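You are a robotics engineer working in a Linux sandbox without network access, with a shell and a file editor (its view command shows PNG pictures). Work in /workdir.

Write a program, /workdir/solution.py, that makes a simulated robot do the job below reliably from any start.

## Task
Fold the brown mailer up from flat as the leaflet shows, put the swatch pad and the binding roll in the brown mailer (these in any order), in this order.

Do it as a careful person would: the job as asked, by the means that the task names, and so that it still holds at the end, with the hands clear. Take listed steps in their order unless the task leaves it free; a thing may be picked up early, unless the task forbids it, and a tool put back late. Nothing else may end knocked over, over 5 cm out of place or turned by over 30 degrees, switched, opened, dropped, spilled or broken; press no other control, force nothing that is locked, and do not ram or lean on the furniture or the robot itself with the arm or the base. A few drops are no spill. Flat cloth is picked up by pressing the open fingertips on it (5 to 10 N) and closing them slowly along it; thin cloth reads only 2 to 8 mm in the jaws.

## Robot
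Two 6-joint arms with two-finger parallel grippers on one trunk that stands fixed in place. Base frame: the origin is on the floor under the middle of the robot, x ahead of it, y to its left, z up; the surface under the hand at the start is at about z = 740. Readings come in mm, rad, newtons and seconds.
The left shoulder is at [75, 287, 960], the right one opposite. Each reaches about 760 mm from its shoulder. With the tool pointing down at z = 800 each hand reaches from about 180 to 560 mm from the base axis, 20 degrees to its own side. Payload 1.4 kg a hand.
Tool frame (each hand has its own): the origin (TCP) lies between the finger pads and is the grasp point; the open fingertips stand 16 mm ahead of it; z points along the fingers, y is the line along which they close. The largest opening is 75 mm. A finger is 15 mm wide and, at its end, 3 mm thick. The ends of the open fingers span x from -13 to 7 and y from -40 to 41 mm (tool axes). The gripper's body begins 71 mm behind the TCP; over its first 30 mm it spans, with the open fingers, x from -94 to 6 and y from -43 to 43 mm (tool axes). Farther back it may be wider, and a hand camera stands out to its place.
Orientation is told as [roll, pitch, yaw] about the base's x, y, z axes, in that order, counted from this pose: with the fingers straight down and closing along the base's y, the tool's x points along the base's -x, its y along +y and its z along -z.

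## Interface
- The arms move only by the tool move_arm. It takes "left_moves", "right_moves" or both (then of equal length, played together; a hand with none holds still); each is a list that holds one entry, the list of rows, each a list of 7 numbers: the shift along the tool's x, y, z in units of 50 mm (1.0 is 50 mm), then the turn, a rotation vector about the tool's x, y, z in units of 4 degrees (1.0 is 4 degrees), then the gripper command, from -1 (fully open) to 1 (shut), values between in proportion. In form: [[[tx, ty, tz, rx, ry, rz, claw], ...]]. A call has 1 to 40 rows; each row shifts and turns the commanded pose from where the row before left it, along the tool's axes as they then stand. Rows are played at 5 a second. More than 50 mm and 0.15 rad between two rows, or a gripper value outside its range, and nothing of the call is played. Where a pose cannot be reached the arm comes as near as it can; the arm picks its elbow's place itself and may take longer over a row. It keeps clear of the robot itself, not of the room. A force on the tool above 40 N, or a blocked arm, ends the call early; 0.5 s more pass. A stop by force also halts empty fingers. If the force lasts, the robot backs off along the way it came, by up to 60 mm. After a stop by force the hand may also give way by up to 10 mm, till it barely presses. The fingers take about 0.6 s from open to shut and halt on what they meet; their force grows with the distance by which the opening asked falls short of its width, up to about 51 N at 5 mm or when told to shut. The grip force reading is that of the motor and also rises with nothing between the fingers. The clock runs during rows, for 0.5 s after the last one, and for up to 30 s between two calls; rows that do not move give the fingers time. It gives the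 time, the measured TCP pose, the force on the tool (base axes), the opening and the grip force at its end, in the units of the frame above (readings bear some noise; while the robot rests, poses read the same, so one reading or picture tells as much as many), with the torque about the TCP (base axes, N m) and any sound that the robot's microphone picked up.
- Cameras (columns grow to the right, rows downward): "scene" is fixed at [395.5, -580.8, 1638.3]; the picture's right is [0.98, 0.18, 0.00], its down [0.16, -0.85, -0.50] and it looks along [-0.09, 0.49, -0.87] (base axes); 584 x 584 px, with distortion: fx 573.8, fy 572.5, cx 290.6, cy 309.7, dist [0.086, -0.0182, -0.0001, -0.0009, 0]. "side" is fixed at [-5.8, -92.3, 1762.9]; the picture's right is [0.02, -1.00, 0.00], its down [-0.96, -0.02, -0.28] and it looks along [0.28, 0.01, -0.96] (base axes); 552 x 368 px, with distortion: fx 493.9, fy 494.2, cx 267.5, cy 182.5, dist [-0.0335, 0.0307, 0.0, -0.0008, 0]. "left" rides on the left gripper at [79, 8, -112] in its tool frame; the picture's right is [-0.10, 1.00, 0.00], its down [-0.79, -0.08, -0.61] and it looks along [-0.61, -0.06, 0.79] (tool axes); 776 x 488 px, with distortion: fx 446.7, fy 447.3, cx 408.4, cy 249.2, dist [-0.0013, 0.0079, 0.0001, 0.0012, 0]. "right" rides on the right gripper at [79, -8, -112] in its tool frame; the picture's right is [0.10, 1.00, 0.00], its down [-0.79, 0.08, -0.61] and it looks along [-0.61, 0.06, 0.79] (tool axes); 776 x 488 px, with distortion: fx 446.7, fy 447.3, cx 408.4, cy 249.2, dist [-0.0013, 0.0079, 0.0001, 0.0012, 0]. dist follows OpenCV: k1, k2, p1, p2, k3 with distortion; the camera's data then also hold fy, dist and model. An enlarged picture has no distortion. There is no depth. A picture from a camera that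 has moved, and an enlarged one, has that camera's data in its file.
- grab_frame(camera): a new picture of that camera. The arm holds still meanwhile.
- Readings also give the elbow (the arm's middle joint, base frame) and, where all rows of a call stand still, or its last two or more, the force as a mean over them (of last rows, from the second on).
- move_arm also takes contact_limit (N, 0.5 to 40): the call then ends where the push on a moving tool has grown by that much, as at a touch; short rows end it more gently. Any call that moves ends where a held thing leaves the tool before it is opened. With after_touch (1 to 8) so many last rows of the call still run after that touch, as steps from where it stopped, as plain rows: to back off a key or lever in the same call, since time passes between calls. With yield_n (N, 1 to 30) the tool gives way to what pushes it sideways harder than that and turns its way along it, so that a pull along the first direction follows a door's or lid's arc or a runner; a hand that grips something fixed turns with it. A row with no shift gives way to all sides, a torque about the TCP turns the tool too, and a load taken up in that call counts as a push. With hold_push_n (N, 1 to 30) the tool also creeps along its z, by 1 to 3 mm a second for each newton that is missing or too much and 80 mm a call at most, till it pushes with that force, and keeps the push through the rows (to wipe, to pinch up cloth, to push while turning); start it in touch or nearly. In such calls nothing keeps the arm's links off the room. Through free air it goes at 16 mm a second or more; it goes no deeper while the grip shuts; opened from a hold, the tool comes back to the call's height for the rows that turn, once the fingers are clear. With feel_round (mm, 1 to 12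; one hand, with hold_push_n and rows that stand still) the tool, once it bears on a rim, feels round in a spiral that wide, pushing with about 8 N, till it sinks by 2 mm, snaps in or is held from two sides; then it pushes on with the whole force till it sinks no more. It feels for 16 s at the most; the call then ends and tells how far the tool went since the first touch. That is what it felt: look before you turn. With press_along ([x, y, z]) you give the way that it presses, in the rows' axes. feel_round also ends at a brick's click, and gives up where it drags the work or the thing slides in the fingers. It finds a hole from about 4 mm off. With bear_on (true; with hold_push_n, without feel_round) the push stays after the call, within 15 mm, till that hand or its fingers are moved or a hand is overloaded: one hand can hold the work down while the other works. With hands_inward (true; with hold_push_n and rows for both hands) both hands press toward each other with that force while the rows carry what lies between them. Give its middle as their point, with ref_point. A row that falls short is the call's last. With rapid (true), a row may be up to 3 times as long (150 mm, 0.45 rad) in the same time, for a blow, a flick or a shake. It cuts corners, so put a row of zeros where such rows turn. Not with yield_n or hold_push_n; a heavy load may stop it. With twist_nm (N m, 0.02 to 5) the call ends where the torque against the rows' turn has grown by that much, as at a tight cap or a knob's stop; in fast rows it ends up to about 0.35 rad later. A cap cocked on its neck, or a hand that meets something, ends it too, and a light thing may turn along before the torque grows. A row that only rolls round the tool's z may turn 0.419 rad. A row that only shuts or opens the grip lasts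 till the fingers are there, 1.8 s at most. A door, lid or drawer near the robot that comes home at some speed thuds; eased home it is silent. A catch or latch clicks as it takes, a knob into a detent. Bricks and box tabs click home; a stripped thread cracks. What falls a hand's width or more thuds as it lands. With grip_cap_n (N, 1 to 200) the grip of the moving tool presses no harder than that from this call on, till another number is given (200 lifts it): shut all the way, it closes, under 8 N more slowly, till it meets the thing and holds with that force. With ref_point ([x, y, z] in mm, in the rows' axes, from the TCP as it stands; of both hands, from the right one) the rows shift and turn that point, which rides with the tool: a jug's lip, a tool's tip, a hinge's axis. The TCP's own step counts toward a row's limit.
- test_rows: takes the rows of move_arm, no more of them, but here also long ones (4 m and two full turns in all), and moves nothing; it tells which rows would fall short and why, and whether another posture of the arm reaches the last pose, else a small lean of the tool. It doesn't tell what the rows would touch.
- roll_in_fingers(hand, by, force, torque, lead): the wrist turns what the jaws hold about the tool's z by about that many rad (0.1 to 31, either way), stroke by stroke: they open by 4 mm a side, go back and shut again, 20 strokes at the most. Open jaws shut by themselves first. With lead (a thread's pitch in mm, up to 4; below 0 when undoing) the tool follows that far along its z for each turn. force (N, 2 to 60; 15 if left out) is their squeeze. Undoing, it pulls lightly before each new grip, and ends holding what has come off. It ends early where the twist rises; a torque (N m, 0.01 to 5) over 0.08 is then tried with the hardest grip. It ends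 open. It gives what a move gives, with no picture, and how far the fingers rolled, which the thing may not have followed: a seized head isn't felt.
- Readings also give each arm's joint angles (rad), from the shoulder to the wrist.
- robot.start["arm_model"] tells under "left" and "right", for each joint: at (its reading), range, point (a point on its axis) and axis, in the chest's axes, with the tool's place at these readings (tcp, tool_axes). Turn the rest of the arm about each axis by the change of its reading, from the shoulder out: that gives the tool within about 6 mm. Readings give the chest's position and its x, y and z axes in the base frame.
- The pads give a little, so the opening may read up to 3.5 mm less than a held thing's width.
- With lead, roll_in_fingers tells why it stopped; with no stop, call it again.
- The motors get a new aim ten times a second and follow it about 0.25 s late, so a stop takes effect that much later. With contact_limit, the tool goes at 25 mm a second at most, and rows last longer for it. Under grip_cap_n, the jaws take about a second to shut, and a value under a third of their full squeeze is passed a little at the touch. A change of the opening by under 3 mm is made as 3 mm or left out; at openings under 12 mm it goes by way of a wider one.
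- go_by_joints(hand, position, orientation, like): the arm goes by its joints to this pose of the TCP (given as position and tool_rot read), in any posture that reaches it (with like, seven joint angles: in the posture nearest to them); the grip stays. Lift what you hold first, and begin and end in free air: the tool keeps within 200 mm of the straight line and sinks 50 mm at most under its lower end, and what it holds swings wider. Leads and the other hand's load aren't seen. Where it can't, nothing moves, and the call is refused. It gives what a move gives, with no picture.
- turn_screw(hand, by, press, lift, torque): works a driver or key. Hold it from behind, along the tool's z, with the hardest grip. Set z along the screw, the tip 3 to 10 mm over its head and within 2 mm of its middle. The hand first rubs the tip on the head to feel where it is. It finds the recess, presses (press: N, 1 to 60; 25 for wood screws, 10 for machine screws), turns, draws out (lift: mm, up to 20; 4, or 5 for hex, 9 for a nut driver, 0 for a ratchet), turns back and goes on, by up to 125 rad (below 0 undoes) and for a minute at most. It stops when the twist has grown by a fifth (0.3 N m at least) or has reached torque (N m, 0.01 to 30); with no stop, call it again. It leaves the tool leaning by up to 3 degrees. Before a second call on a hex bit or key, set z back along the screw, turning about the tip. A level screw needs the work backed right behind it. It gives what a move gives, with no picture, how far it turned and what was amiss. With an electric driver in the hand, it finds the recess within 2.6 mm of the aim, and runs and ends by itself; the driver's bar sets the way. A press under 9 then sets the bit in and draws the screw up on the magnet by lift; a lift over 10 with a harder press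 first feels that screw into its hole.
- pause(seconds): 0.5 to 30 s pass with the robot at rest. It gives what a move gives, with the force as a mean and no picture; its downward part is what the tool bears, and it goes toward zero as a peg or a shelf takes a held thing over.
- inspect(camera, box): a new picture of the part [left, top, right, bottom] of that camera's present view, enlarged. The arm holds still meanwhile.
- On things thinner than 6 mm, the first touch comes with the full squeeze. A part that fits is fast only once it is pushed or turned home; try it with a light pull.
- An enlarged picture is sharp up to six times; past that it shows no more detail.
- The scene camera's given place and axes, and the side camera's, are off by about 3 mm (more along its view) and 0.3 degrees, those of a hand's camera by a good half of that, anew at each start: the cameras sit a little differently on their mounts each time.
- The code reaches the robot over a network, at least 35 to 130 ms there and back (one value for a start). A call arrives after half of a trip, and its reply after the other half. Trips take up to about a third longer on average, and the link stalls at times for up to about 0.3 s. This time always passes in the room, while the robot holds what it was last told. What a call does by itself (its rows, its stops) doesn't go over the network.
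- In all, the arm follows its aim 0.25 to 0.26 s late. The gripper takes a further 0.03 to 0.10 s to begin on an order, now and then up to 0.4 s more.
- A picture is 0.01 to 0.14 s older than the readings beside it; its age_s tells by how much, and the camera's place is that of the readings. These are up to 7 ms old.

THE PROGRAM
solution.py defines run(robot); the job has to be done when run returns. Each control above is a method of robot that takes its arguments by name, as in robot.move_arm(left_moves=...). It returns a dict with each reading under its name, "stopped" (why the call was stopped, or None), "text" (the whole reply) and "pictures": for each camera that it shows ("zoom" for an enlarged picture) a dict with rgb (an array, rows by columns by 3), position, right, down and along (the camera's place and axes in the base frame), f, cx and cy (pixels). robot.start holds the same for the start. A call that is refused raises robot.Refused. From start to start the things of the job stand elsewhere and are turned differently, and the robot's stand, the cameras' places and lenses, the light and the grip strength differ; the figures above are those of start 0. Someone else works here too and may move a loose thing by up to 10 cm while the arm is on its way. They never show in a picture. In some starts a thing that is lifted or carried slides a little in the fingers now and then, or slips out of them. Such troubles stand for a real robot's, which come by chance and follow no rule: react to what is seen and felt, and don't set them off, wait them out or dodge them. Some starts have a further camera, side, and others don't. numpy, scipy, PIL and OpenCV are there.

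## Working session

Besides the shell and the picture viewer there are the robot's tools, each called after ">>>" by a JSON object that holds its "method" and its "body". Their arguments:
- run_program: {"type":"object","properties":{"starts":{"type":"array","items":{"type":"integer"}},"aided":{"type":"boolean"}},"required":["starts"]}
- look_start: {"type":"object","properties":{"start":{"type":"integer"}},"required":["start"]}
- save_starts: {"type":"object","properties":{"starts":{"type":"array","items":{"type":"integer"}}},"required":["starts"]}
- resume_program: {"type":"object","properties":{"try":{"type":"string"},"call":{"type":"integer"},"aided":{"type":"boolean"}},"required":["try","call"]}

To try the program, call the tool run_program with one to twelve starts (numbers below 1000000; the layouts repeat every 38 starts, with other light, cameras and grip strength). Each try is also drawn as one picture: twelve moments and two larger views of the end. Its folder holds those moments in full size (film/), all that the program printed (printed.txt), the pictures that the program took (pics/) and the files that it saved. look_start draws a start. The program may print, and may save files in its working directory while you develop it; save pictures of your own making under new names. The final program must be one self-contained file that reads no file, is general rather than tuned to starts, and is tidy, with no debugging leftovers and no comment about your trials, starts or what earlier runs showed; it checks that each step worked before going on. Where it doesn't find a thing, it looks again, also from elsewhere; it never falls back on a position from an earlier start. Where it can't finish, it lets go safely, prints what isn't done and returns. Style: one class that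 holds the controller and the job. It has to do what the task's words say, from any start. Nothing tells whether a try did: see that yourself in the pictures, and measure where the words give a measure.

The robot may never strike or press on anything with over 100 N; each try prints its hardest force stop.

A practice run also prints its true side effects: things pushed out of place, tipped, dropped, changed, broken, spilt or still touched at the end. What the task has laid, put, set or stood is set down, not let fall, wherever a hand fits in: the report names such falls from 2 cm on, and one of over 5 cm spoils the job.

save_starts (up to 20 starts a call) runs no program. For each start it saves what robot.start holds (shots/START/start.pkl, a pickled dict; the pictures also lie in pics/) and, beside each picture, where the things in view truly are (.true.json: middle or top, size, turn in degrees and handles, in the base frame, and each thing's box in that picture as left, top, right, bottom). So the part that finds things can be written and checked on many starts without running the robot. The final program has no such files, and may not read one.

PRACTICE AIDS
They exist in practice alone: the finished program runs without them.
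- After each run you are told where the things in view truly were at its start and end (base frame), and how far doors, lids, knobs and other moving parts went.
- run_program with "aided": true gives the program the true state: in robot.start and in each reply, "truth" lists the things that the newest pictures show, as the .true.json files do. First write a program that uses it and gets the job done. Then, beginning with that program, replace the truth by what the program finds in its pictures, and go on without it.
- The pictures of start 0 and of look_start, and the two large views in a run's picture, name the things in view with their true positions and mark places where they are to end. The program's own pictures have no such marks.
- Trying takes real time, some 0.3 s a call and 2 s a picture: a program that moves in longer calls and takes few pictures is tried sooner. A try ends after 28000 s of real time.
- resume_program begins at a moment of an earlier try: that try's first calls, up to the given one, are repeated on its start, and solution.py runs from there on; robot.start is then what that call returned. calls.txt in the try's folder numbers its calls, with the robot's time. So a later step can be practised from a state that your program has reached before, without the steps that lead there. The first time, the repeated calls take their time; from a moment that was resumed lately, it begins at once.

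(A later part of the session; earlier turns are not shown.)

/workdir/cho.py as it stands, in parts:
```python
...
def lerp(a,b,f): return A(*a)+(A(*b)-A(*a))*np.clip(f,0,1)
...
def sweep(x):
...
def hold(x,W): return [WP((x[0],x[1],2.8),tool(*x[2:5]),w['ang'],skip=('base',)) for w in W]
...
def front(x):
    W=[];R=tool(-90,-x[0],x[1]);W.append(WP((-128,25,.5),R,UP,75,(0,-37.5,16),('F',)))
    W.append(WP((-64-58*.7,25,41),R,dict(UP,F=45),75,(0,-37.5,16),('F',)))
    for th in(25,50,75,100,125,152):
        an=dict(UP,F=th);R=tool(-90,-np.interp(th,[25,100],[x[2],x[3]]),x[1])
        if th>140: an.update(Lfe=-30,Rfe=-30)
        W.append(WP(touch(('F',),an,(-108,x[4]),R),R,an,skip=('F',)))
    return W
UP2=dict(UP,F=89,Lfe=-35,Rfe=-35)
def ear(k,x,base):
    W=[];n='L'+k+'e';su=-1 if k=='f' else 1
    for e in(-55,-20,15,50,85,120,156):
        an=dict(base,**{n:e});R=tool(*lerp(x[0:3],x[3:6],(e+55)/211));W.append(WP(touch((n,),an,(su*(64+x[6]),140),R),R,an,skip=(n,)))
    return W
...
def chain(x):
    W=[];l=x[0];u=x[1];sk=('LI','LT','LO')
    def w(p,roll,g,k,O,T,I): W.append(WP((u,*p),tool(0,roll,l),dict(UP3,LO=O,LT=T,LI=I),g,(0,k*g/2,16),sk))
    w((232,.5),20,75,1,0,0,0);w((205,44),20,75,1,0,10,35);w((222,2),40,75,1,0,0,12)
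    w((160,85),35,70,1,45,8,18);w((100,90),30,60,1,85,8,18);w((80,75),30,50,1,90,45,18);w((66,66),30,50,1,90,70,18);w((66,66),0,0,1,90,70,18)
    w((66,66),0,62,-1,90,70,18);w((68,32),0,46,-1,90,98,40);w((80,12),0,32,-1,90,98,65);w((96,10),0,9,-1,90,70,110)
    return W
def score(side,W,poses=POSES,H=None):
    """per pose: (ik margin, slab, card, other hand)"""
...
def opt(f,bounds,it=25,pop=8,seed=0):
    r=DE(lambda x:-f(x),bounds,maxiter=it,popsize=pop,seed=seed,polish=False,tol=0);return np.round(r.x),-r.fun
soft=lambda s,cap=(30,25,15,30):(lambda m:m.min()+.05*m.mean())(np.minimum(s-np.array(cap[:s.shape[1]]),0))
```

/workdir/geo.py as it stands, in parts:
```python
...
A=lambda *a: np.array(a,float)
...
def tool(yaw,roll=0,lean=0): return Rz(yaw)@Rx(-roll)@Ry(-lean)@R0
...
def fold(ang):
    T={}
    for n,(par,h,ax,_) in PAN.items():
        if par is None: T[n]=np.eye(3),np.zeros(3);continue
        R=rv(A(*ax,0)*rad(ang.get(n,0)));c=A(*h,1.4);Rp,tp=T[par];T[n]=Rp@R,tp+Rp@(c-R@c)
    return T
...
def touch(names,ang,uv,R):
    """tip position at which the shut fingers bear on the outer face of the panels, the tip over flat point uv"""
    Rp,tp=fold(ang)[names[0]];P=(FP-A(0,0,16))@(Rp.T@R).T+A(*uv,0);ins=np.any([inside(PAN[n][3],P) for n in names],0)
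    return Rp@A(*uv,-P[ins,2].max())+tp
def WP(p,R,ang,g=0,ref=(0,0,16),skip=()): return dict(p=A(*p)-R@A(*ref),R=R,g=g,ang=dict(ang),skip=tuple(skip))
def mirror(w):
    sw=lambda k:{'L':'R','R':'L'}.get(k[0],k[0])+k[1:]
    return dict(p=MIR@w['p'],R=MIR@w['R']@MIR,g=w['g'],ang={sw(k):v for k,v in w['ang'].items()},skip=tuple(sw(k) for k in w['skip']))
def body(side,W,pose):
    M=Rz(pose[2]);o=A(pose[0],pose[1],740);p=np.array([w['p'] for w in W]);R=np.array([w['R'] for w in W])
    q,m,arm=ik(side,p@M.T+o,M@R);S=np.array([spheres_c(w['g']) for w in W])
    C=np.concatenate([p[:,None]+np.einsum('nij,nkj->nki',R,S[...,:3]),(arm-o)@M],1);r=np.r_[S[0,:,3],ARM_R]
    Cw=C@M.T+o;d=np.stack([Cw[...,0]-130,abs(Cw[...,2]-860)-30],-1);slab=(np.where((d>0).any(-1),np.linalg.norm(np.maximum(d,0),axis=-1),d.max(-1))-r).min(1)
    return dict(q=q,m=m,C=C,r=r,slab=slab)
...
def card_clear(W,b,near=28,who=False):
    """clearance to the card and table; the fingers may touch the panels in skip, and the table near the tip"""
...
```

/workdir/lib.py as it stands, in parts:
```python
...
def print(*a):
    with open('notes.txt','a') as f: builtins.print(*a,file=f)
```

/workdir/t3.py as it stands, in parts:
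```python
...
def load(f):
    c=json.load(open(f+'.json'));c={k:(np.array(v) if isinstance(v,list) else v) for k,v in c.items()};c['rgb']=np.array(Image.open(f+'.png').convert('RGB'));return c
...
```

```bash
cd /workdir; cat > t17.py <<'E'
from cho import *
def show(W,n):
    for w in W:
        Rp,tp=fold(w['ang'])[n];tip=w['p']+w['R']@A(0,0,16-0);print({k:v for k,v in w['ang'].items() if k==n},'tip',tip,'flat',Rp.T@(tip-tp),'axis',Rp.T@w['R'][:,2]*10,'x',Rp.T@w['R'][:,0]*10)
show(sweep([40,54,3, 18,51,13, -65,0,17, 176,122]),'B')
show(front([20,-9,21,17,20]),'F')
show(ear('f',[-73,8,17,-65,-17,-4,24],UP2),'Lfe')
show(ear('b',[-17,57,39,17,-1,45,34],UP2),'Lbe')
E
python3 t17.py; python3 - <<'E'
import pickle,numpy as np
np.set_printoptions(precision=0,suppress=True,linewidth=200)
for k in range(0,38,4):
    s=pickle.load(open(f'/workdir/shots/{k}/start.pkl','rb'));p=s['pictures']
    print(k,[(c,p[c]['position'],p[c]['rgb'].shape[:2]) for c in('scene','side') if c in p],p['left']['rgb'].shape[:2],round(p['left']['f']),np.array(s['left_position']),np.array(s['right_position']))
E
```

```text
{'B': 14} tip [180.9 122.   -4.7] flat [176.  122.  -32.8] axis [ 4.  -5.9 -7. ] x [-7.2 -6.7  1.5]
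{'B': 30} tip [185.3 122.   15.2] flat [176.  122.  -47.3] axis [ 1.6 -6.1 -7.8] x [-7.1 -6.2  3.4]
{'B': 50} tip [173.1 122.   56.1] flat [176. 122. -47.] axis [-1.5 -6.3 -7.6] x [-6.1 -5.5  5.7]
{'B': 70} tip [137.9 122.   93.7] flat [176.  122.  -36.4] axis [-4.2 -6.5 -6.3] x [-4.3 -4.7  7.7]
{'B': 90} tip [ 89.1 122.  113.4] flat [176.  122.  -23.7] axis [-6.1 -6.5 -4.5] x [-1.4 -4.7  8.7]
{'B': 110} tip [ 40.1 122.  111.9] flat [176.  122.  -13.9] axis [-7.3 -6.5 -2.1] x [ 1.7 -4.7  8.7]
{'B': 130} tip [ -0.9 122.   93.1] flat [176.  122.   -7.8] axis [-7.6 -6.5  0.5] x [ 4.5 -4.7  7.6]
{'B': 130} tip [ 11.3 101.5  74.9] flat [154.2 101.5  -5.5] axis [-7.1 -5.8  4. ] x [4.7 0.2 8.8]
{'B': 130} tip [24.9 81.1 57.9] flat [132.4  81.1  -5. ] axis [-7.3 -3.9  5.6] x [3.3 5.1 7.9]
{'B': 130} tip [38.9 60.  40.4] flat [110.   60.   -4.5] axis [-8.1 -2.6  5.2] x [0.4 8.7 5. ]
{'B': 140} tip [32.3 60.  35.2] flat [110.   60.   -4.1] axis [-7.1 -2.6  6.5] x [1.2 8.7 4.8]
{'B': 152} tip [25.7 60.  27.3] flat [110.   60.   -3.5] axis [-5.6 -2.6  7.9] x [2.2 8.7 4.5]
{} tip [-92.8  25.   13.3] flat [-92.8  25.   13.3] axis [ 3.4  1.6 -9.3] x [-0.5  9.9  1.5]
{'F': 45} tip [-69.4  25.   53.8] flat [-104.9   25.    34.7] axis [ 9.   1.6 -4.2] x [-1.4  9.9  0.7]
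{'F': 25} tip [-116.6   20.    -7.3] flat [-108.    20.   -28.8] axis [ 7.1  1.6 -6.9] x [-1.1  9.9  1.1]
{'F': 50} tip [-102.2   20.    26.8] flat [-108.    20.   -11.6] axis [ 9.3  1.6 -3.4] x [-1.5  9.9  0.5]
{'F': 75} tip [-81.2  20.   42.3] flat [-108.    20.    -4.6] axis [9.9 1.6 0.6] x [-1.6  9.9 -0.1]
{'F': 100} tip [-60.4  20.   45.4] flat [-108.    20.    -2.7] axis [8.8 1.6 4.5] x [-1.4  9.9 -0.7]
{'F': 125} tip [-41.8  20.   39.6] flat [-108.    20.    -2.3] axis [6.1 1.6 7.8] x [-1.   9.9 -1.2]
{'F': 152} tip [-26.5  20.   24.5] flat [-108.    20.    -1.4] axis [1.9 1.6 9.7] x [-0.3  9.9 -1.5]
{'Lfe': -55} tip [-108.7  106.5   24.6] flat [-88.  140.  -18.7] axis [ 9.5 -1.3 -2.9] x [2.8 7.8 5.5]
{'Lfe': -20} tip [-87.8 134.1  25. ] flat [-88.  140.   -8.9] axis [ 9.7 -2.3 -0.9] x [2.3 9.7 0.1]
{'Lfe': 15} tip [-75.7 144.4  25.2] flat [-88. 140. -21.] axis [ 9.9 -1.4  0.9] x [ 1.7  8.1 -5.6]
{'Lfe': 50} tip [-52.9 148.5  25.6] flat [-88.  140.  -28.3] axis [9.9 0.2 1.2] x [ 1.1  3.3 -9.4]
{'Lfe': 85} tip [-27.6 138.4  26. ] flat [-88.  140.  -33.7] axis [9.9 1.4 0.1] x [ 0.5 -2.9 -9.6]
{'Lfe': 120} tip [-17.3 101.6  26.2] flat [-88.  140.  -23.6] axis [ 9.8  1.1 -1.7] x [-0.1 -8.1 -5.9]
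{'Lfe': 156} tip [-30.4  71.4  26. ] flat [-88.  140.  -18.1] axis [ 9.6 -0.8 -2.8] x [ -0.7 -10.    0.4]
{'Lbe': -55} tip [136.8  66.6  34.1] flat [ 98.  140.  -67.3] axis [-4.2 -1.2 -9. ] x [-3.6 -8.9  2.8]
{'Lbe': -20} tip [106.5 127.3  34.7] flat [ 98.  140.  -28.7] axis [-5.1 -4.6 -7.3] x [-4.5 -5.8  6.8]
{'Lbe': 15} tip [ 70.6 143.   35.3] flat [ 98.  140.  -15.6] axis [-5.9 -6.7 -4.6] x [-5.3 -1.1  8.4]
{'Lbe': 50} tip [ 41.6 134.8  35.8] flat [ 98.  140.  -10.4] axis [-6.4 -7.5 -1.7] x [-6.   3.6  7.1]
{'Lbe': 85} tip [ 25.3 110.   36.1] flat [ 98.  140.   -5.1] axis [-6.8 -7.2  1. ] x [-6.6  6.7  3.5]
{'Lbe': 120} tip [27.7 83.9 36. ] flat [ 98.  140.   -3.1] axis [-7.  -6.3  3.4] x [-7.   7.1 -1.2]
{'Lbe': 156} tip [42.  66.3 35.8] flat [ 98.  140.   -5.6] axis [-7.  -4.8  5.4] x [-7.2  4.5 -5.3]
0 [('scene', array([ 396., -581., 1638.]), (584, 584)), ('side', array([  -6.,  -92., 1763.]), (368, 552))] (488, 776) 447 [259.  84. 994.] [ 254. -465. 1007.]
4 [('scene', array([-619., -988., 1836.]), (584, 584)), ('side', array([  81.,  208., 1793.]), (368, 552))] (488, 776) 447 [ 236.  488. 1002.] [ 282. -432.  998.]
8 [('scene', array([-139.,  830., 1718.]), (584, 584)), ('side', array([  63., -234., 1753.]), (368, 552))] (488, 776) 447 [333. 212. 953.] [327. -75. 953.]
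12 [('scene', array([ 477., -612., 1568.]), (584, 584)), ('side', array([ 143., -148., 1773.]), (368, 552))] (488, 776) 447 [318. 234. 992.] [ 294. -408.  949.]
16 [('scene', array([ 662., -704., 1416.]), (584, 584)), ('side', array([-551.,  855., 2008.]), (368, 552))] (488, 776) 447 [305. 252. 952.] [ 293. -418.  952.]
20 [('scene', array([  61., -433., 1671.]), (584, 584)), ('side', array([  65.,  324., 2143.]), (368, 552))] (488, 776) 447 [306. 248. 952.] [ 383. -434.  948.]
24 [('scene', array([ -11., -430., 1640.]), (584, 584)), ('side', array([ 703.,  -66., 1793.]), (368, 552))] (488, 776) 447 [ 326.  296. 1023.] [ 382. -435.  948.]
28 [('scene', array([ 564., -474., 1664.]), (584, 584)), ('side', array([   4., -169., 1765.]), (368, 552))] (488, 776) 447 [324. 226. 979.] [ 295. -406.  984.]
32 [('scene', array([ 135., -496., 1688.]), (584, 584)), ('side', array([ 365.,  124., 1887.]), (368, 552))] (488, 776) 447 [ 219.  501. 1012.] [ 371. -458.  949.]
36 [('scene', array([  53., -312., 1763.]), (584, 584)), ('side', array([ 509.,  368., 2087.]), (368, 552))] (488, 776) 447 [317. 238. 995.] [ 284. -427.  994.]
```

```bash
cd /workdir; cat > t18.py <<'E'
from cho import *
import cho,time,sys;t=time.time()
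PS=[(378,-20,10),(378,100,8),(378,200,12),(378,280,12),(420,130,12),(410,260,18),(435,190,15),(390,50,5)]
MP=[(x,-y,-a) for x,y,a in PS]
def ear2(k,x,base):
    W=[];n='L'+k+'e';su=-1 if k=='f' else 1;dep=0
    for e in(-55,-20,15,50,85,120,156):
        an=dict(base,**{n:e});R=tool(*lerp(x[0:3],x[3:6],(e+55)/211));p=touch((n,),an,(su*(64+38),138),R);W.append(WP(p,R,an,skip=(n,)))
        Rp,tp=fold(an)[n];dep+=max(0,-(Rp.T@(p-tp))[2]-8)*(2 if e in(-55,156) else 1)
    return W,dep
def hl(x,W): return [mirror(w) for w in hold(x,W)]
if __name__=='__main__':
  side=sys.argv[1];P=PS if side=='L' else MP
  UPL=UP2 if side=='L' else dict(UP2,Rfe=92,Rbe=92)
  HX=[15,20,0,35,15]
  for k,base in(('f',UPL),('f',dict(UPL,Lbe=92)),('b',UPL),('b',dict(UPL,Lfe=92))):
    def f(x):
        W,d=ear2(k,x,base);return soft(score(1,W,P,hl(HX,W)),(30,25,12,30))-.1*d
    x,v=opt(f,[(-110,110),(-30,62),(-30,55)]*2,25,6);W,d=ear2(k,x,base)
    print(k,'other folded' if 92 in(base['Lfe'],base['Lbe']) else '',x,round(v,1),'depth',round(d),score(1,W,P,hl(HX,W)).min(0),int(time.time()-t),flush=True)
    c,w=card_clear(W,body(1,W,P[0]),who=True);print('   ',c,[a[0] for a in w])
E
(python3 t18.py L > o1.txt &) ; python3 t18.py R > o2.txt; sleep 10; cut -c1-260 o1.txt o2.txt
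```

```text
f  [-79. -14.  17. -88.   2.  43.] -0.1 depth 0 [31.4 29.1 15.6 94.5] 76
    [36.6 27.9 27.2 29.6 34.9 31.2 15.6] ['F', 'F', 'F', 'F', 'F', 'F', 'F']
f other folded [-79. -14.  17. -88.   2.  43.] -0.1 depth 0 [31.4 29.1 15.6 94.5] 152
f  [-45. -22.  33. -37.  40.  34.] 0.0 depth 0 [ 42.3  31.9  12.5 103.7] 48
    [35.5 29.7 31.9 38.7 21.6 12.5 14.2] ['F', 'F', 'F', 'F', 'Lw', 'Lw', 'F']
f other folded [-45. -22.  33. -37.  40.  34.] 0.0 depth 0 [ 42.3  31.9  12.5 103.7] 97
    [35.5 29.7 31.9 38.7 21.6 12.5 14.2] ['F', 'F', 'F', 'F', 'Lw', 'Lw', 'F']
b  [ 68.  43. -10. -11.  24.  54.] -27.1 depth 56 [  9.8 110.   -8.6  90. ] 145
    [-8.6 -3.1 10.5 18.2 13.9 19.1 12.8] ['Lw', 'Lw', 'Lw', 'Lw', 'Lw', 'Lw', 'Lw']
b other folded [ 68.  43. -10. -11.  24.  54.] -27.1 depth 56 [  9.8 110.   -8.6  90. ] 190
    [-8.6 -3.1 10.5 18.2 13.9 17.3 12.8] ['Lw', 'Lw', 'Lw', 'Lw', 'Lw', 'Lfe', 'Lw']
```

```bash
cd /workdir; cut -c1-140 runs/025_*/notes.txt | sed 's/ M\[37., 5., 741\] y-7.//' | tail -22; cut -c1-260 o1.txt | tail -4
```

```text
resumed /workdir/runs/021_start30/state.pkl 26.4
[28] unload: l[-95.1  43.7   2.2] F[-0.  -0.1  0.9] g62 f0 | r[-105.3 -239.2  196.8] F[0.7 0.4 0. ] g75 f0 | M[375, 54, 742] y-74 F=24
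[35] hold: l[-86.7  68.4  16.1] F[0.7 1.  0.9] g75 f0 | r[ 13.2 -15.6  -5.2] F[-1.1 -3.2 28. ] g0 f41 | F=24
[36] touch: l[-112.6   69.3    5.3] F[-1.7 -0.   0.1] g75 f0 | F=24
[38] to70: l[-82.5  70.6  36. ] F[-5.7  1.5 -0.3] g75 f0 | F=66
[39] back: l[-112.6   69.2    4.6] F[ 0.2 -0.7  0.5] g75 f0 | F=30.4
[42] to90: l[-69.8  70.1  38.7] F[-5.9  1.4  1.9] g75 f0 | F=78.2
[44] back: l[-108.1   69.7   13.4] F[0.7 0.7 1.7] g75 f0 | F=37.7
[46] to110: l[-61.3  70.6  37.1] F[-7.   1.5  0.7] g75 f0 | F=89.1
[48] back: l[-102.3   69.1   22. ] F[ 0.7 -0.2  1.1] g75 f0 | F=42.7
[52] to130: l[-46.4  69.7  30.6] F[-4.2  0.8  4.8] g75 f0 | F=117.5
[54] back: l[-93.9  69.9  28.3] F[ 1.  -0.6  0.6] g75 f0 | F=58.5
[57] to150: l[-31.7  68.7  24.8] F[-3.7  1.9 16.3] g75 f0 | F=142.2 Lfe=-14.1 Rfe=-14.1
[60] back: l[-85.8  69.4  34.4] F[ 0.6  0.8 -2.7] g75 f0 | Lfe=-3.2 F=72.3 Rfe=-3.2
[63] to165: l[-29.   70.4  17.9] F[-5.8  5.9 32.2] g75 f0 | F=149.2 Lfe=-32.2 Rfe=-32.2
[66] back: l[-79.   69.5  37. ] F[ 0.3  0.  -1.3] g75 f0 | Lfe=-26.6 F=80.4 Rfe=-26.6
[86] wait: l[-43.1  68.5  46.5] F[0.6 0.6 0.7] g75 f0 | r[ 14.1 -14.2  -4.6] F[ 0.5 -4.6 28. ] g0 f41 | Lfe=-26.6 F=80.
    [36.6 27.9 27.2 29.6 34.9 31.2 15.6] ['F', 'F', 'F', 'F', 'F', 'F', 'F']
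f other folded [-79. -14.  17. -88.   2.  43.] -0.1 depth 0 [31.4 29.1 15.6 94.5] 152
    [36.6 27.9 27.2 29.6 33.7 31.2 15.6] ['F', 'F', 'F', 'F', 'Lbe', 'F', 'F']
b  [-1. 39. -2. 14. 41. 43.] -2.4 depth 19 [31.3 62.  12.1 88.9] 216
```

```bash
cd /workdir; cat > t19.py <<'E'
from t18 import *
E_=(-44,-22,0,30,60,90,120,156)
def ear3(x,base):
    W=[];n='Lbe';dep=0
    for e in E_:
        an=dict(base,**{n:e});R=tool(*[np.interp(e,(-44,30,156),x[i:9:3]) for i in range(3)]);p=touch((n,),an,(64+np.interp(e,(0,60),(x[10],38)),100+np.interp(e,(0,60),(x[9],38))),R);W.append(WP(p,R,an,skip=(n,)))
        Rp,tp=fold(an)[n];dep+=max(0,-(Rp.T@(p-tp))[2]-8)*(2 if e in(-44,156) else 1)
    return W,dep
if __name__=='__main__':
    side=sys.argv[1];P=(PS if side=='L' else MP);P=[P[i] for i in(0,1,3,4,5)]
    base=dict(UP2,Lfe=-25);HX=[15,20,0,35,15]
    def f(x):
        W,d=ear3(x,base);return soft(score(1,W,P),(30,25,12))-.1*d
    x,v=opt(f,[(-40,80),(20,62),(-20,55),(-40,60),(10,60),(0,55),(-60,50),(-10,50),(15,55),(38,52),(20,38)],40,5);W,d=ear3(x,base)
    print(x,round(v,1),'depth',round(d),int(time.time()-t));P=(PS if side=='L' else MP);print(score(1,W,P,hl(HX,W)).T)
    c,w=card_clear(W,body(1,W,P[0]),who=True);print('   ',c,[a[0] for a in w])
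E
pkill -f t18.py; (python3 t19.py L > o1.txt &) ; python3 t19.py R > o2.txt; sleep 15; cut -c1-260 o1.txt o2.txt
```

```text
[ 77.  47. -19.  16.  40.  28.  28.  36.  39.  52.  38.] -5.3 depth 39 53
[[104.9  92.9  76.2  59.3 100.2  29.1  58.1 103.2]
 [111.3 108.6 114.  114.  156.  155.1 175.4 116.9]
 [ 12.9  12.9  12.9  12.9  12.9  12.9  12.9  12.9]
 [ 60.   60.   60.   60.   60.   60.   60.   60. ]]
    [12.9 16.3 20.8 32.5 29.7 28.2 23.6 19.4] ['Lw', 'Lw', 'Lw', 'Lfe', 'Lw', 'Lw', 'Lfe', 'B']
```

```bash
cd /workdir; sleep 5; cut -c1-260 o1.txt o2.txt; pgrep -af t1
```

```text
[ 77.  47. -19.  16.  40.  28.  28.  36.  39.  52.  38.] -5.3 depth 39 53
[[104.9  92.9  76.2  59.3 100.2  29.1  58.1 103.2]
 [111.3 108.6 114.  114.  156.  155.1 175.4 116.9]
 [ 12.9  12.9  12.9  12.9  12.9  12.9  12.9  12.9]
 [ 60.   60.   60.   60.   60.   60.   60.   60. ]]
    [12.9 16.3 20.8 32.5 29.7 28.2 23.6 19.4] ['Lw', 'Lw', 'Lw', 'Lfe', 'Lw', 'Lw', 'Lfe', 'B']
```

```bash
cd /workdir; cat > t20.py <<'E'
from t19 import *
HX=[15,20,0,35,15]
for x in ([77,47,-19,16,40,28,28,36,39,52,38],[60,48,-10,16,40,28,25,30,38,52,38],[30,45,0,16,40,28,20,30,40,52,38]):
  for P in (PS,MP):
    W,d=ear3(x,dict(UP2,Lfe=-25));print(x,round(d),score(1,W,P,hl(HX,W)).min(0))
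for x in ([-79,-14,17,-88,2,43],[-45,-22,33,-37,40,34],[-60,-15,25,-60,15,38],[-65,-10,22,-65,10,40]):
  for P in (PS,MP):
    W,d=ear2('f',x,dict(UP2,Lbe=92));print(x,round(d),score(1,W,P,hl(HX,W)).min(0))
for HX in ([15,20,0,35,15],[10,20,0,30,10],[10,20,0,35,25],[10,25,20,40,20],[5,25,-20,30,25]):
  for P in (PS,MP):
    W=hold(HX,[{'ang':dict(UP2)},{'ang':dict(UP2,F=150,Lfe=-30,Rfe=-30)},{'ang':dict(UP3,LO=90,LT=90,LI=90)}]);print(HX,score(1,W,P).min(0),card_clear(W,body(1,W,P[0])))
E
python3 t20.py; cut -c1-200 o1.txt
```

```text
[77, 47, -19, 16, 40, 28, 28, 36, 39, 52, 38] 39 [39.6 71.6 12.9 60. ]
[77, 47, -19, 16, 40, 28, 28, 36, 39, 52, 38] 39 [ 29.1 108.6  12.9  60. ]
[60, 48, -10, 16, 40, 28, 25, 30, 38, 52, 38] 38 [49.6 80.8 12.6 65.1]
[60, 48, -10, 16, 40, 28, 25, 30, 38, 52, 38] 38 [ 13.4 110.1  12.6  65.1]
[30, 45, 0, 16, 40, 28, 20, 30, 40, 52, 38] 25 [49.  78.8 12.9 72.5]
[30, 45, 0, 16, 40, 28, 20, 30, 40, 52, 38] 25 [-35.5 109.1  12.9  72.5]
[-79, -14, 17, -88, 2, 43] 0 [31.4 29.1 15.6 94.5]
[-79, -14, 17, -88, 2, 43] 0 [25.5 93.2 15.6 94.5]
[-45, -22, 33, -37, 40, 34] 0 [-19.9 -36.   12.5 103.7]
[-45, -22, 33, -37, 40, 34] 0 [ 42.3  31.9  12.5 103.7]
[-60, -15, 25, -60, 15, 38] 0 [12.5 -7.1 12.1 93.8]
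[-60, -15, 25, -60, 15, 38] 0 [32.4 67.1 12.1 93.8]
[-65, -10, 22, -65, 10, 40] 1 [32.7  8.5 11.2 94.3]
[-65, -10, 22, -65, 10, 40] 1 [35.9 84.5 11.2 94.3]
[15, 20, 0, 35, 15] [139.6 104.3 -17.1] [-17.1 -17.1 -17.1]
[15, 20, 0, 35, 15] [-19.6  79.8 -17.1] [-17.1 -17.1 -17.1]
[10, 20, 0, 30, 10] [158.5 110.2 -25.5] [-17. -17. -17.]
[10, 20, 0, 30, 10] [-44.7  79.2 -23.5] [-23.5 -23.5 -23.5]
[10, 20, 0, 35, 25] [ 96.4  85.5 -13.5] [  2.2   2.2 -13.5]
[10, 20, 0, 35, 25] [ 19.9 108.8 -13.5] [  2.2   2.2 -13.5]
[10, 25, 20, 40, 20] [ 72.3  85.  -10.2] [  7.   -2.8 -10.2]
[10, 25, 20, 40, 20] [ 45.1  98.2 -10.2] [  7.   -2.8 -10.2]
[5, 25, -20, 30, 25] [132.7  94.5 -12.1] [-10.5 -10.5 -12.1]
[5, 25, -20, 30, 25] [-13.6  90.1 -12.1] [-10.5 -10.5 -12.1]
[ 4. 23. -6.  6. 50. 26. 24. 38. 43. 52. 38.] -0.1 depth 1 81
[[67.7 43.1 36.  32.9 45.9 34.1 28.  53.9]
 [69.3 63.9 58.2 67.1 89.9 75.8 97.5 83.3]
 [16.3 16.3 16.3 16.3 16.3 16.3 16.3 16.3]
 [66.  66.  66.  66.  66.  66.  66.  66. ]]
    [30.5 16.3 24.3 38.9 31.3 31.8 24.3 17.7] ['Lw', 'Lw', 'Lw', 'LO', 'Lfe', 'Lw', 'Lfe', 'F']
```

```bash
cd /workdir; cat > t21.py <<'E'
from t19 import *
EB=[77,47,-19,16,40,28,28,36,39,52,38];EF=[-79,-14,17,-88,2,43]
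def chain_for(P):
    for l in range(14,50,4):
        W=chain([l,-15+(l-14)*.5])
        if score(1,W,[P])[0][0]>15: break
    return W
side=sys.argv[1] # working side
P=PS if side=='L' else MP;P=[P[i] for i in(0,1,3,4,5,6)]
done=dict(RO=90,RT=90,RI=90,Rfe=90,Rbe=90)
T=[]
for p in P:
    W=(front([20,-9,21,17,20]) if side=='L' else [])+ear3(EB,UP2)[0]+ear2('f',EF,UP2)[0]+chain_for(p);T.append(body(1,W,p))
S=[{'ang':dict(UP2,Rfe=90,Rbe=90)}]+([{'ang':dict(UP2,F=152,Lfe=-30,Rfe=-30)},{'ang':dict(UP2,Rfe=-25,Rbe=-25)},{'ang':dict(UP2,**done)}] if side=='L' else [])+[{'ang':dict(UP2,Lbe=156,Lfe=156)}]
def sc(x):
    H=hl(x,S);o=[]
    for p,b in zip(P,T):
        a=body(-1,H,p);d=np.linalg.norm(a['C'][0][None,:,None]-b['C'][:,None],axis=-1)-a['r'][:,None]-b['r'][None]
        o.append([a['m'].min(),a['slab'].min(),card_clear(H,a).min() if not o else o[0][2],d.min()])
    return np.array(o)
x,v=opt(lambda x:soft(sc(x),(30,25,14,30))-.05*max(0,x[1]-15)-.05*abs(x[0]-10),[(-5,30),(0,45),(-60,60),(0,50),(0,50)],20,6)
print(side,x,v);print(sc(x).T);H=hl(x,S);print(card_clear(H,body(-1,H,P[0]),who=True))
E
(python3 t21.py L > o1.txt &) ; python3 t21.py R > o2.txt; sleep 25; cut -c1-260 o1.txt o2.txt
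```

```text
L [ -3.  44. -42.  49.  46.] -21.089787745419997
[[ 99.1 140.   63.3 116.5  32.3  63.3]
 [162.3 156.2 145.5 198.8 138.2 172. ]
 [ -5.3  -5.3  -5.3  -5.3  -5.3  -5.3]
 [ 12.1  12.1  12.1  12.1  12.1  12.1]]
(array([-5.3, -5.3, -5.3, -5.3, -5.3]), [('Rw', 49), ('Rw', 49), ('Rw', 49), ('Rw', 49), ('Rw', 49)])
R [ 11.  41. -12.   9.  35.] -1.3623726015531745
[[177.7 112.1  89.1 133.2 105.2 131.2]
 [ 79.9  82.   78.  119.3 104.8 131.6]
 [ 13.6  13.6  13.6  13.6  13.6  13.6]
 [ 34.2  34.2  35.5  34.2  35.3  34.1]]
(array([14.8, 13.6]), [('lid', 49), ('Rfe', 54)])
```

```bash
cd /workdir; cat > t22.py <<'E'
from t19 import *
EB=[77,47,-19,16,40,28,28,36,39,52,38];EF=[-79,-14,17,-88,2,43]
k=sys.argv[1];P=[PS[i] for i in(0,1,3,4,5,6)]
done=dict(RO=90,RT=90,RI=90,Rfe=90,Rbe=90)
W=front([20,-9,21,17,20])+ear3(EB,UP2)[0]+ear2('f',EF,UP2)[0] if k=='a' else chain([14,-15])
T=[body(1,W,p) for p in P]
S=[{'ang':dict(UP2,F=152,Lfe=-30,Rfe=-30)},{'ang':dict(UP2,Rfe=-20,Rbe=-20,Lbe=156,Lfe=156)}] if k=='a' else [{'ang':dict(UP3,**done)}]
def sc(x):
    H=hl(x,S);o=[]
    for p,b in zip(P,T):
        a=body(-1,H,p);d=np.linalg.norm(a['C'][0][None,:,None]-b['C'][:,None],axis=-1)-a['r'][:,None]-b['r'][None]
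        o.append([a['m'].min(),a['slab'].min(),card_clear(H,a).min() if not o else o[0][2],d.min()])
    return np.array(o)
x,v=opt(lambda x:soft(sc(x),(30,25,14,30))-.05*max(0,x[1]-15)-.05*abs(x[0]-10),[(-15,30),(0,55),(-80,80),(-10,55),(0,55)],35,7)
print(k,x,v);print(sc(x).T);H=hl(x,S);print(card_clear(H,body(-1,H,P[0]),who=True))
E
(python3 t22.py a > o1.txt &) ; python3 t22.py c > o2.txt; sleep 45; cut -c1-260 o1.txt o2.txt
```

```text
a [  4.  55. -35.  49.  44.] -15.970076054523101
[[108.3 152.8  74.1 126.9  42.8  73.7]
 [157.2 151.1 153.1 199.  147.1 178.2]
 [  0.5   0.5   0.5   0.5   0.5   0.5]
 [ 19.1  19.1  19.1  19.1  19.1  19.1]]
(array([0.5, 0.8]), [('F', 28), ('Rw', 49)])
c [ 10.   0. -10.  29.  39.] -4.063552667493877
[[143.5 183.2  36.1 129.2  31.7  72.8]
 [103.5 101.1 106.2 146.7 125.9 165.6]
 [ 10.5  10.5  10.5  10.5  10.5  10.5]
 [ 25.5  25.5  25.5  25.5  25.5  25.5]]
(array([10.5]), [('Rfe', 68)])
```

```bash
cd /workdir; cat > t23.py <<'E'
from t19 import *
EB=[77,47,-19,16,40,28,28,36,39,52,38];EF=[-79,-14,17,-88,2,43]
P=[PS[i] for i in(0,1,3,4,5,6)]
def fr(x): return front([20,x[0],x[1],x[2],x[3]])[2:]
W=ear3(EB,UP2)[0]+ear2('f',EF,UP2)[0];T=[body(1,W,p) for p in P]
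S=[{'ang':dict(UP2,F=152,Lfe=-30,Rfe=-30)},{'ang':dict(UP2,Rfe=-20,Rbe=-20,Lbe=156,Lfe=156)}]
def sc(x):
    H=hl(x,S);o=[];F=fr(x[5:])
    for p,b in zip(P,T):
        a=body(-1,H,p);f=body(1,F,p);d=[(np.linalg.norm(a['C'][0][None,:,None]-c['C'][:,None],axis=-1)-a['r'][:,None]-c['r'][None]).min() for c in(b,f)]
        o.append([min(a['m'].min(),f['m'].min()),min(a['slab'].min(),f['slab'].min()),min(card_clear(H,a).min(),card_clear(F,f).min()) if not o else o[0][2],*d])
    return np.array(o)
x,v=opt(lambda x:soft(sc(x),(30,25,14,30,30))-.05*max(0,x[1]-15)-.05*abs(x[0]-10)-.05*abs(x[5]),[(0,30),(0,45),(-40,40),(10,50),(15,50),(-10,25),(18,30),(5,25),(30,70)],35,5,int(sys.argv[1]))
print(x,v);print(sc(x).T);H=hl(x,S);print(card_clear(H,body(-1,H,P[0]),who=True))
E
(python3 t23.py 1 > o1.txt &) ; python3 t23.py 2 > o2.txt; sleep 5; cut -c1-260 o1.txt o2.txt
```

```text
[ 15.  40. -28.  37.  45.   4.  18.  10.  44.] -16.465237135260313
[[133.3 111.   20.  121.1  49.6  84.7]
 [ 43.   46.8  41.   83.   63.2  92.8]
 [ -0.9  -0.9  -0.9  -0.9  -0.9  -0.9]
 [ 88.6  88.6  88.6  88.6  88.6  88.6]
 [ 30.4  30.4  30.4  30.4  30.4  30.4]]
(array([-0.9, -0.9]), [('Rw', 56), ('Rw', 56)])
[  8.  35. -30.  26.  43.  -3.  21.  24.  64.] -13.614912367797693
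[[150.2 116.2  16.9 125.   41.8  79.2]
 [ 35.1  39.   31.3  73.3  53.4  83.1]
 [  1.    1.    1.    1.    1.    1. ]
 [ 69.4  69.4  69.4  69.4  69.4  69.4]
 [ 18.1  18.1  18.1  18.1  18.1  18.1]]
(array([1. , 3.2]), [('Rfe', 68), ('Rw', 56)])
```

```bash
cd /workdir; cat > t24.py <<'E'
from t19 import *
EB=[77,47,-19,16,40,28,28,36,39,52,38];EF=[-79,-14,17,-88,2,43]
k=sys.argv[1];P=[(PS if k=='r' else MP)[i] for i in(0,1,3,4,5,6)]
def fr(x):
    W=[]
    for th in(38,55,75,100,125,152):
        an=dict(UP,F=th);R=tool(*lerp(x[0:3],x[3:6],(th-38)/90))
        if th>140: an.update(Lfe=-30,Rfe=-30)
        W.append(WP(touch(('F',),an,(-110,x[6]),R),R,an,skip=('F',)))
    return [WP((-130,x[6],5),tool(*x[:3]),dict(UP,F=22),skip=('F',))]+W
def chain_for(p):
    for l in range(14,50,4):
        W=chain([l,-15+(l-14)*.5])
        if score(1,W,[p])[0][0]>15: break
    return W
W=ear3(EB,UP2)[0]+ear2('f',EF,UP2)[0];done=dict(RO=90,RT=90,RI=90,Rfe=90,Rbe=90)
T=[body(1,{'a':W,'r':W+chain([14,-15])}.get(k) or chain_for(p),p) for p in P]
S={'a':[{'ang':dict(UP2,F=152,Lfe=-30,Rfe=-30)},{'ang':dict(UP2,Rfe=-20,Rbe=-20,Lbe=156,Lfe=156)}],'r':[{'ang':dict(UP3,Lbe=156,Lfe=156)}],'c':[{'ang':dict(UP3,**done)}]}[k]
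def sc(x):
    H=hl(x,S);o=[];F=fr(x[5:]) if k=='a' else None
    for p,b in zip(P,T):
        a=body(-1,H,p);f=body(1,F,p) if F else a;d=[(np.linalg.norm(a['C'][0][None,:,None]-c['C'][:,None],axis=-1)-a['r'][:,None]-c['r'][None]).min() for c in(b,f if F else b)]
        o.append([min(a['m'].min(),f['m'].min()),min(a['slab'].min(),f['slab'].min()),min(card_clear(H,a).min(),card_clear(F,f).min() if F else 99) if not o else o[0][2],*d])
    return np.array(o)
B=[(0,30),(0,45),(-110,30),(-20,45),(0,50)]+([(-100,-60),(-30,-15),(-5,35),(-100,-20),(-25,10),(0,35),(30,70)] if k=='a' else [])
x,v=opt(lambda x:soft(sc(x),(30,25,14,30,30))-.05*max(0,x[1]-15)-.05*abs(x[0]-10)-(.05*abs(x[10]) if k=='a' else 0),B,40,5)
print(k,x,v);print(sc(x).T);H=hl(x,S);print(card_clear(H,body(-1,H,P[0]),who=True),flush=True)
E
(python3 t24.py a > o1.txt &) ; python3 t24.py r > o2.txt; python3 t24.py c >> o2.txt;while pgrep -f t24.py >/dev/null; do sleep 3; done; cut -c1-260 o1.txt o2.txt
```

```text
a [ 29.  16.  -8.  10.  43. -90. -20.  31. -90. -20.  32.  67.] -5.00982195172731
[[ 41.1 113.5  69.3 133.   62.  101.6]
 [ 42.2  39.6  45.   87.   87.  106.8]
 [ 11.5  11.5  11.5  11.5  11.5  11.5]
 [ 32.7  32.7  32.7  32.7  32.7  32.7]
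 [ 28.9  34.4  39.   35.5  39.   37.8]]
(array([11.5, 13.4]), [('F', 28), ('lid', 49)])
r [17. 45. -4. 21. 37.] -1.9811045607627464
[[142.9 187.4  41.4 132.2  35.3  75.8]
 [109.1 105.8 112.5 153.7 139.2 173.9]
 [ 13.5  13.5  13.5  13.5  13.5  13.5]
 [ 51.8  51.8  51.8  51.8  51.8  51.8]
 [ 51.8  51.8  51.8  51.8  51.8  51.8]]
(array([13.5]), [('Rfe', 54)])
c [ 1. 25.  2. 16. 29.] -5.947212727855962
[[188.2 119.7  91.9 140.5 109.9 137.4]
 [ 76.5  77.2  76.  117.9 107.5 132.4]
 [ 10.1  10.1  10.1  10.1  10.1  10.1]
 [ 24.4  24.4  25.2  24.4  25.1  24.6]
 [ 24.4  24.4  25.2  24.4  25.1  24.6]]
(array([10.1]), [('Rfe', 68)])
```

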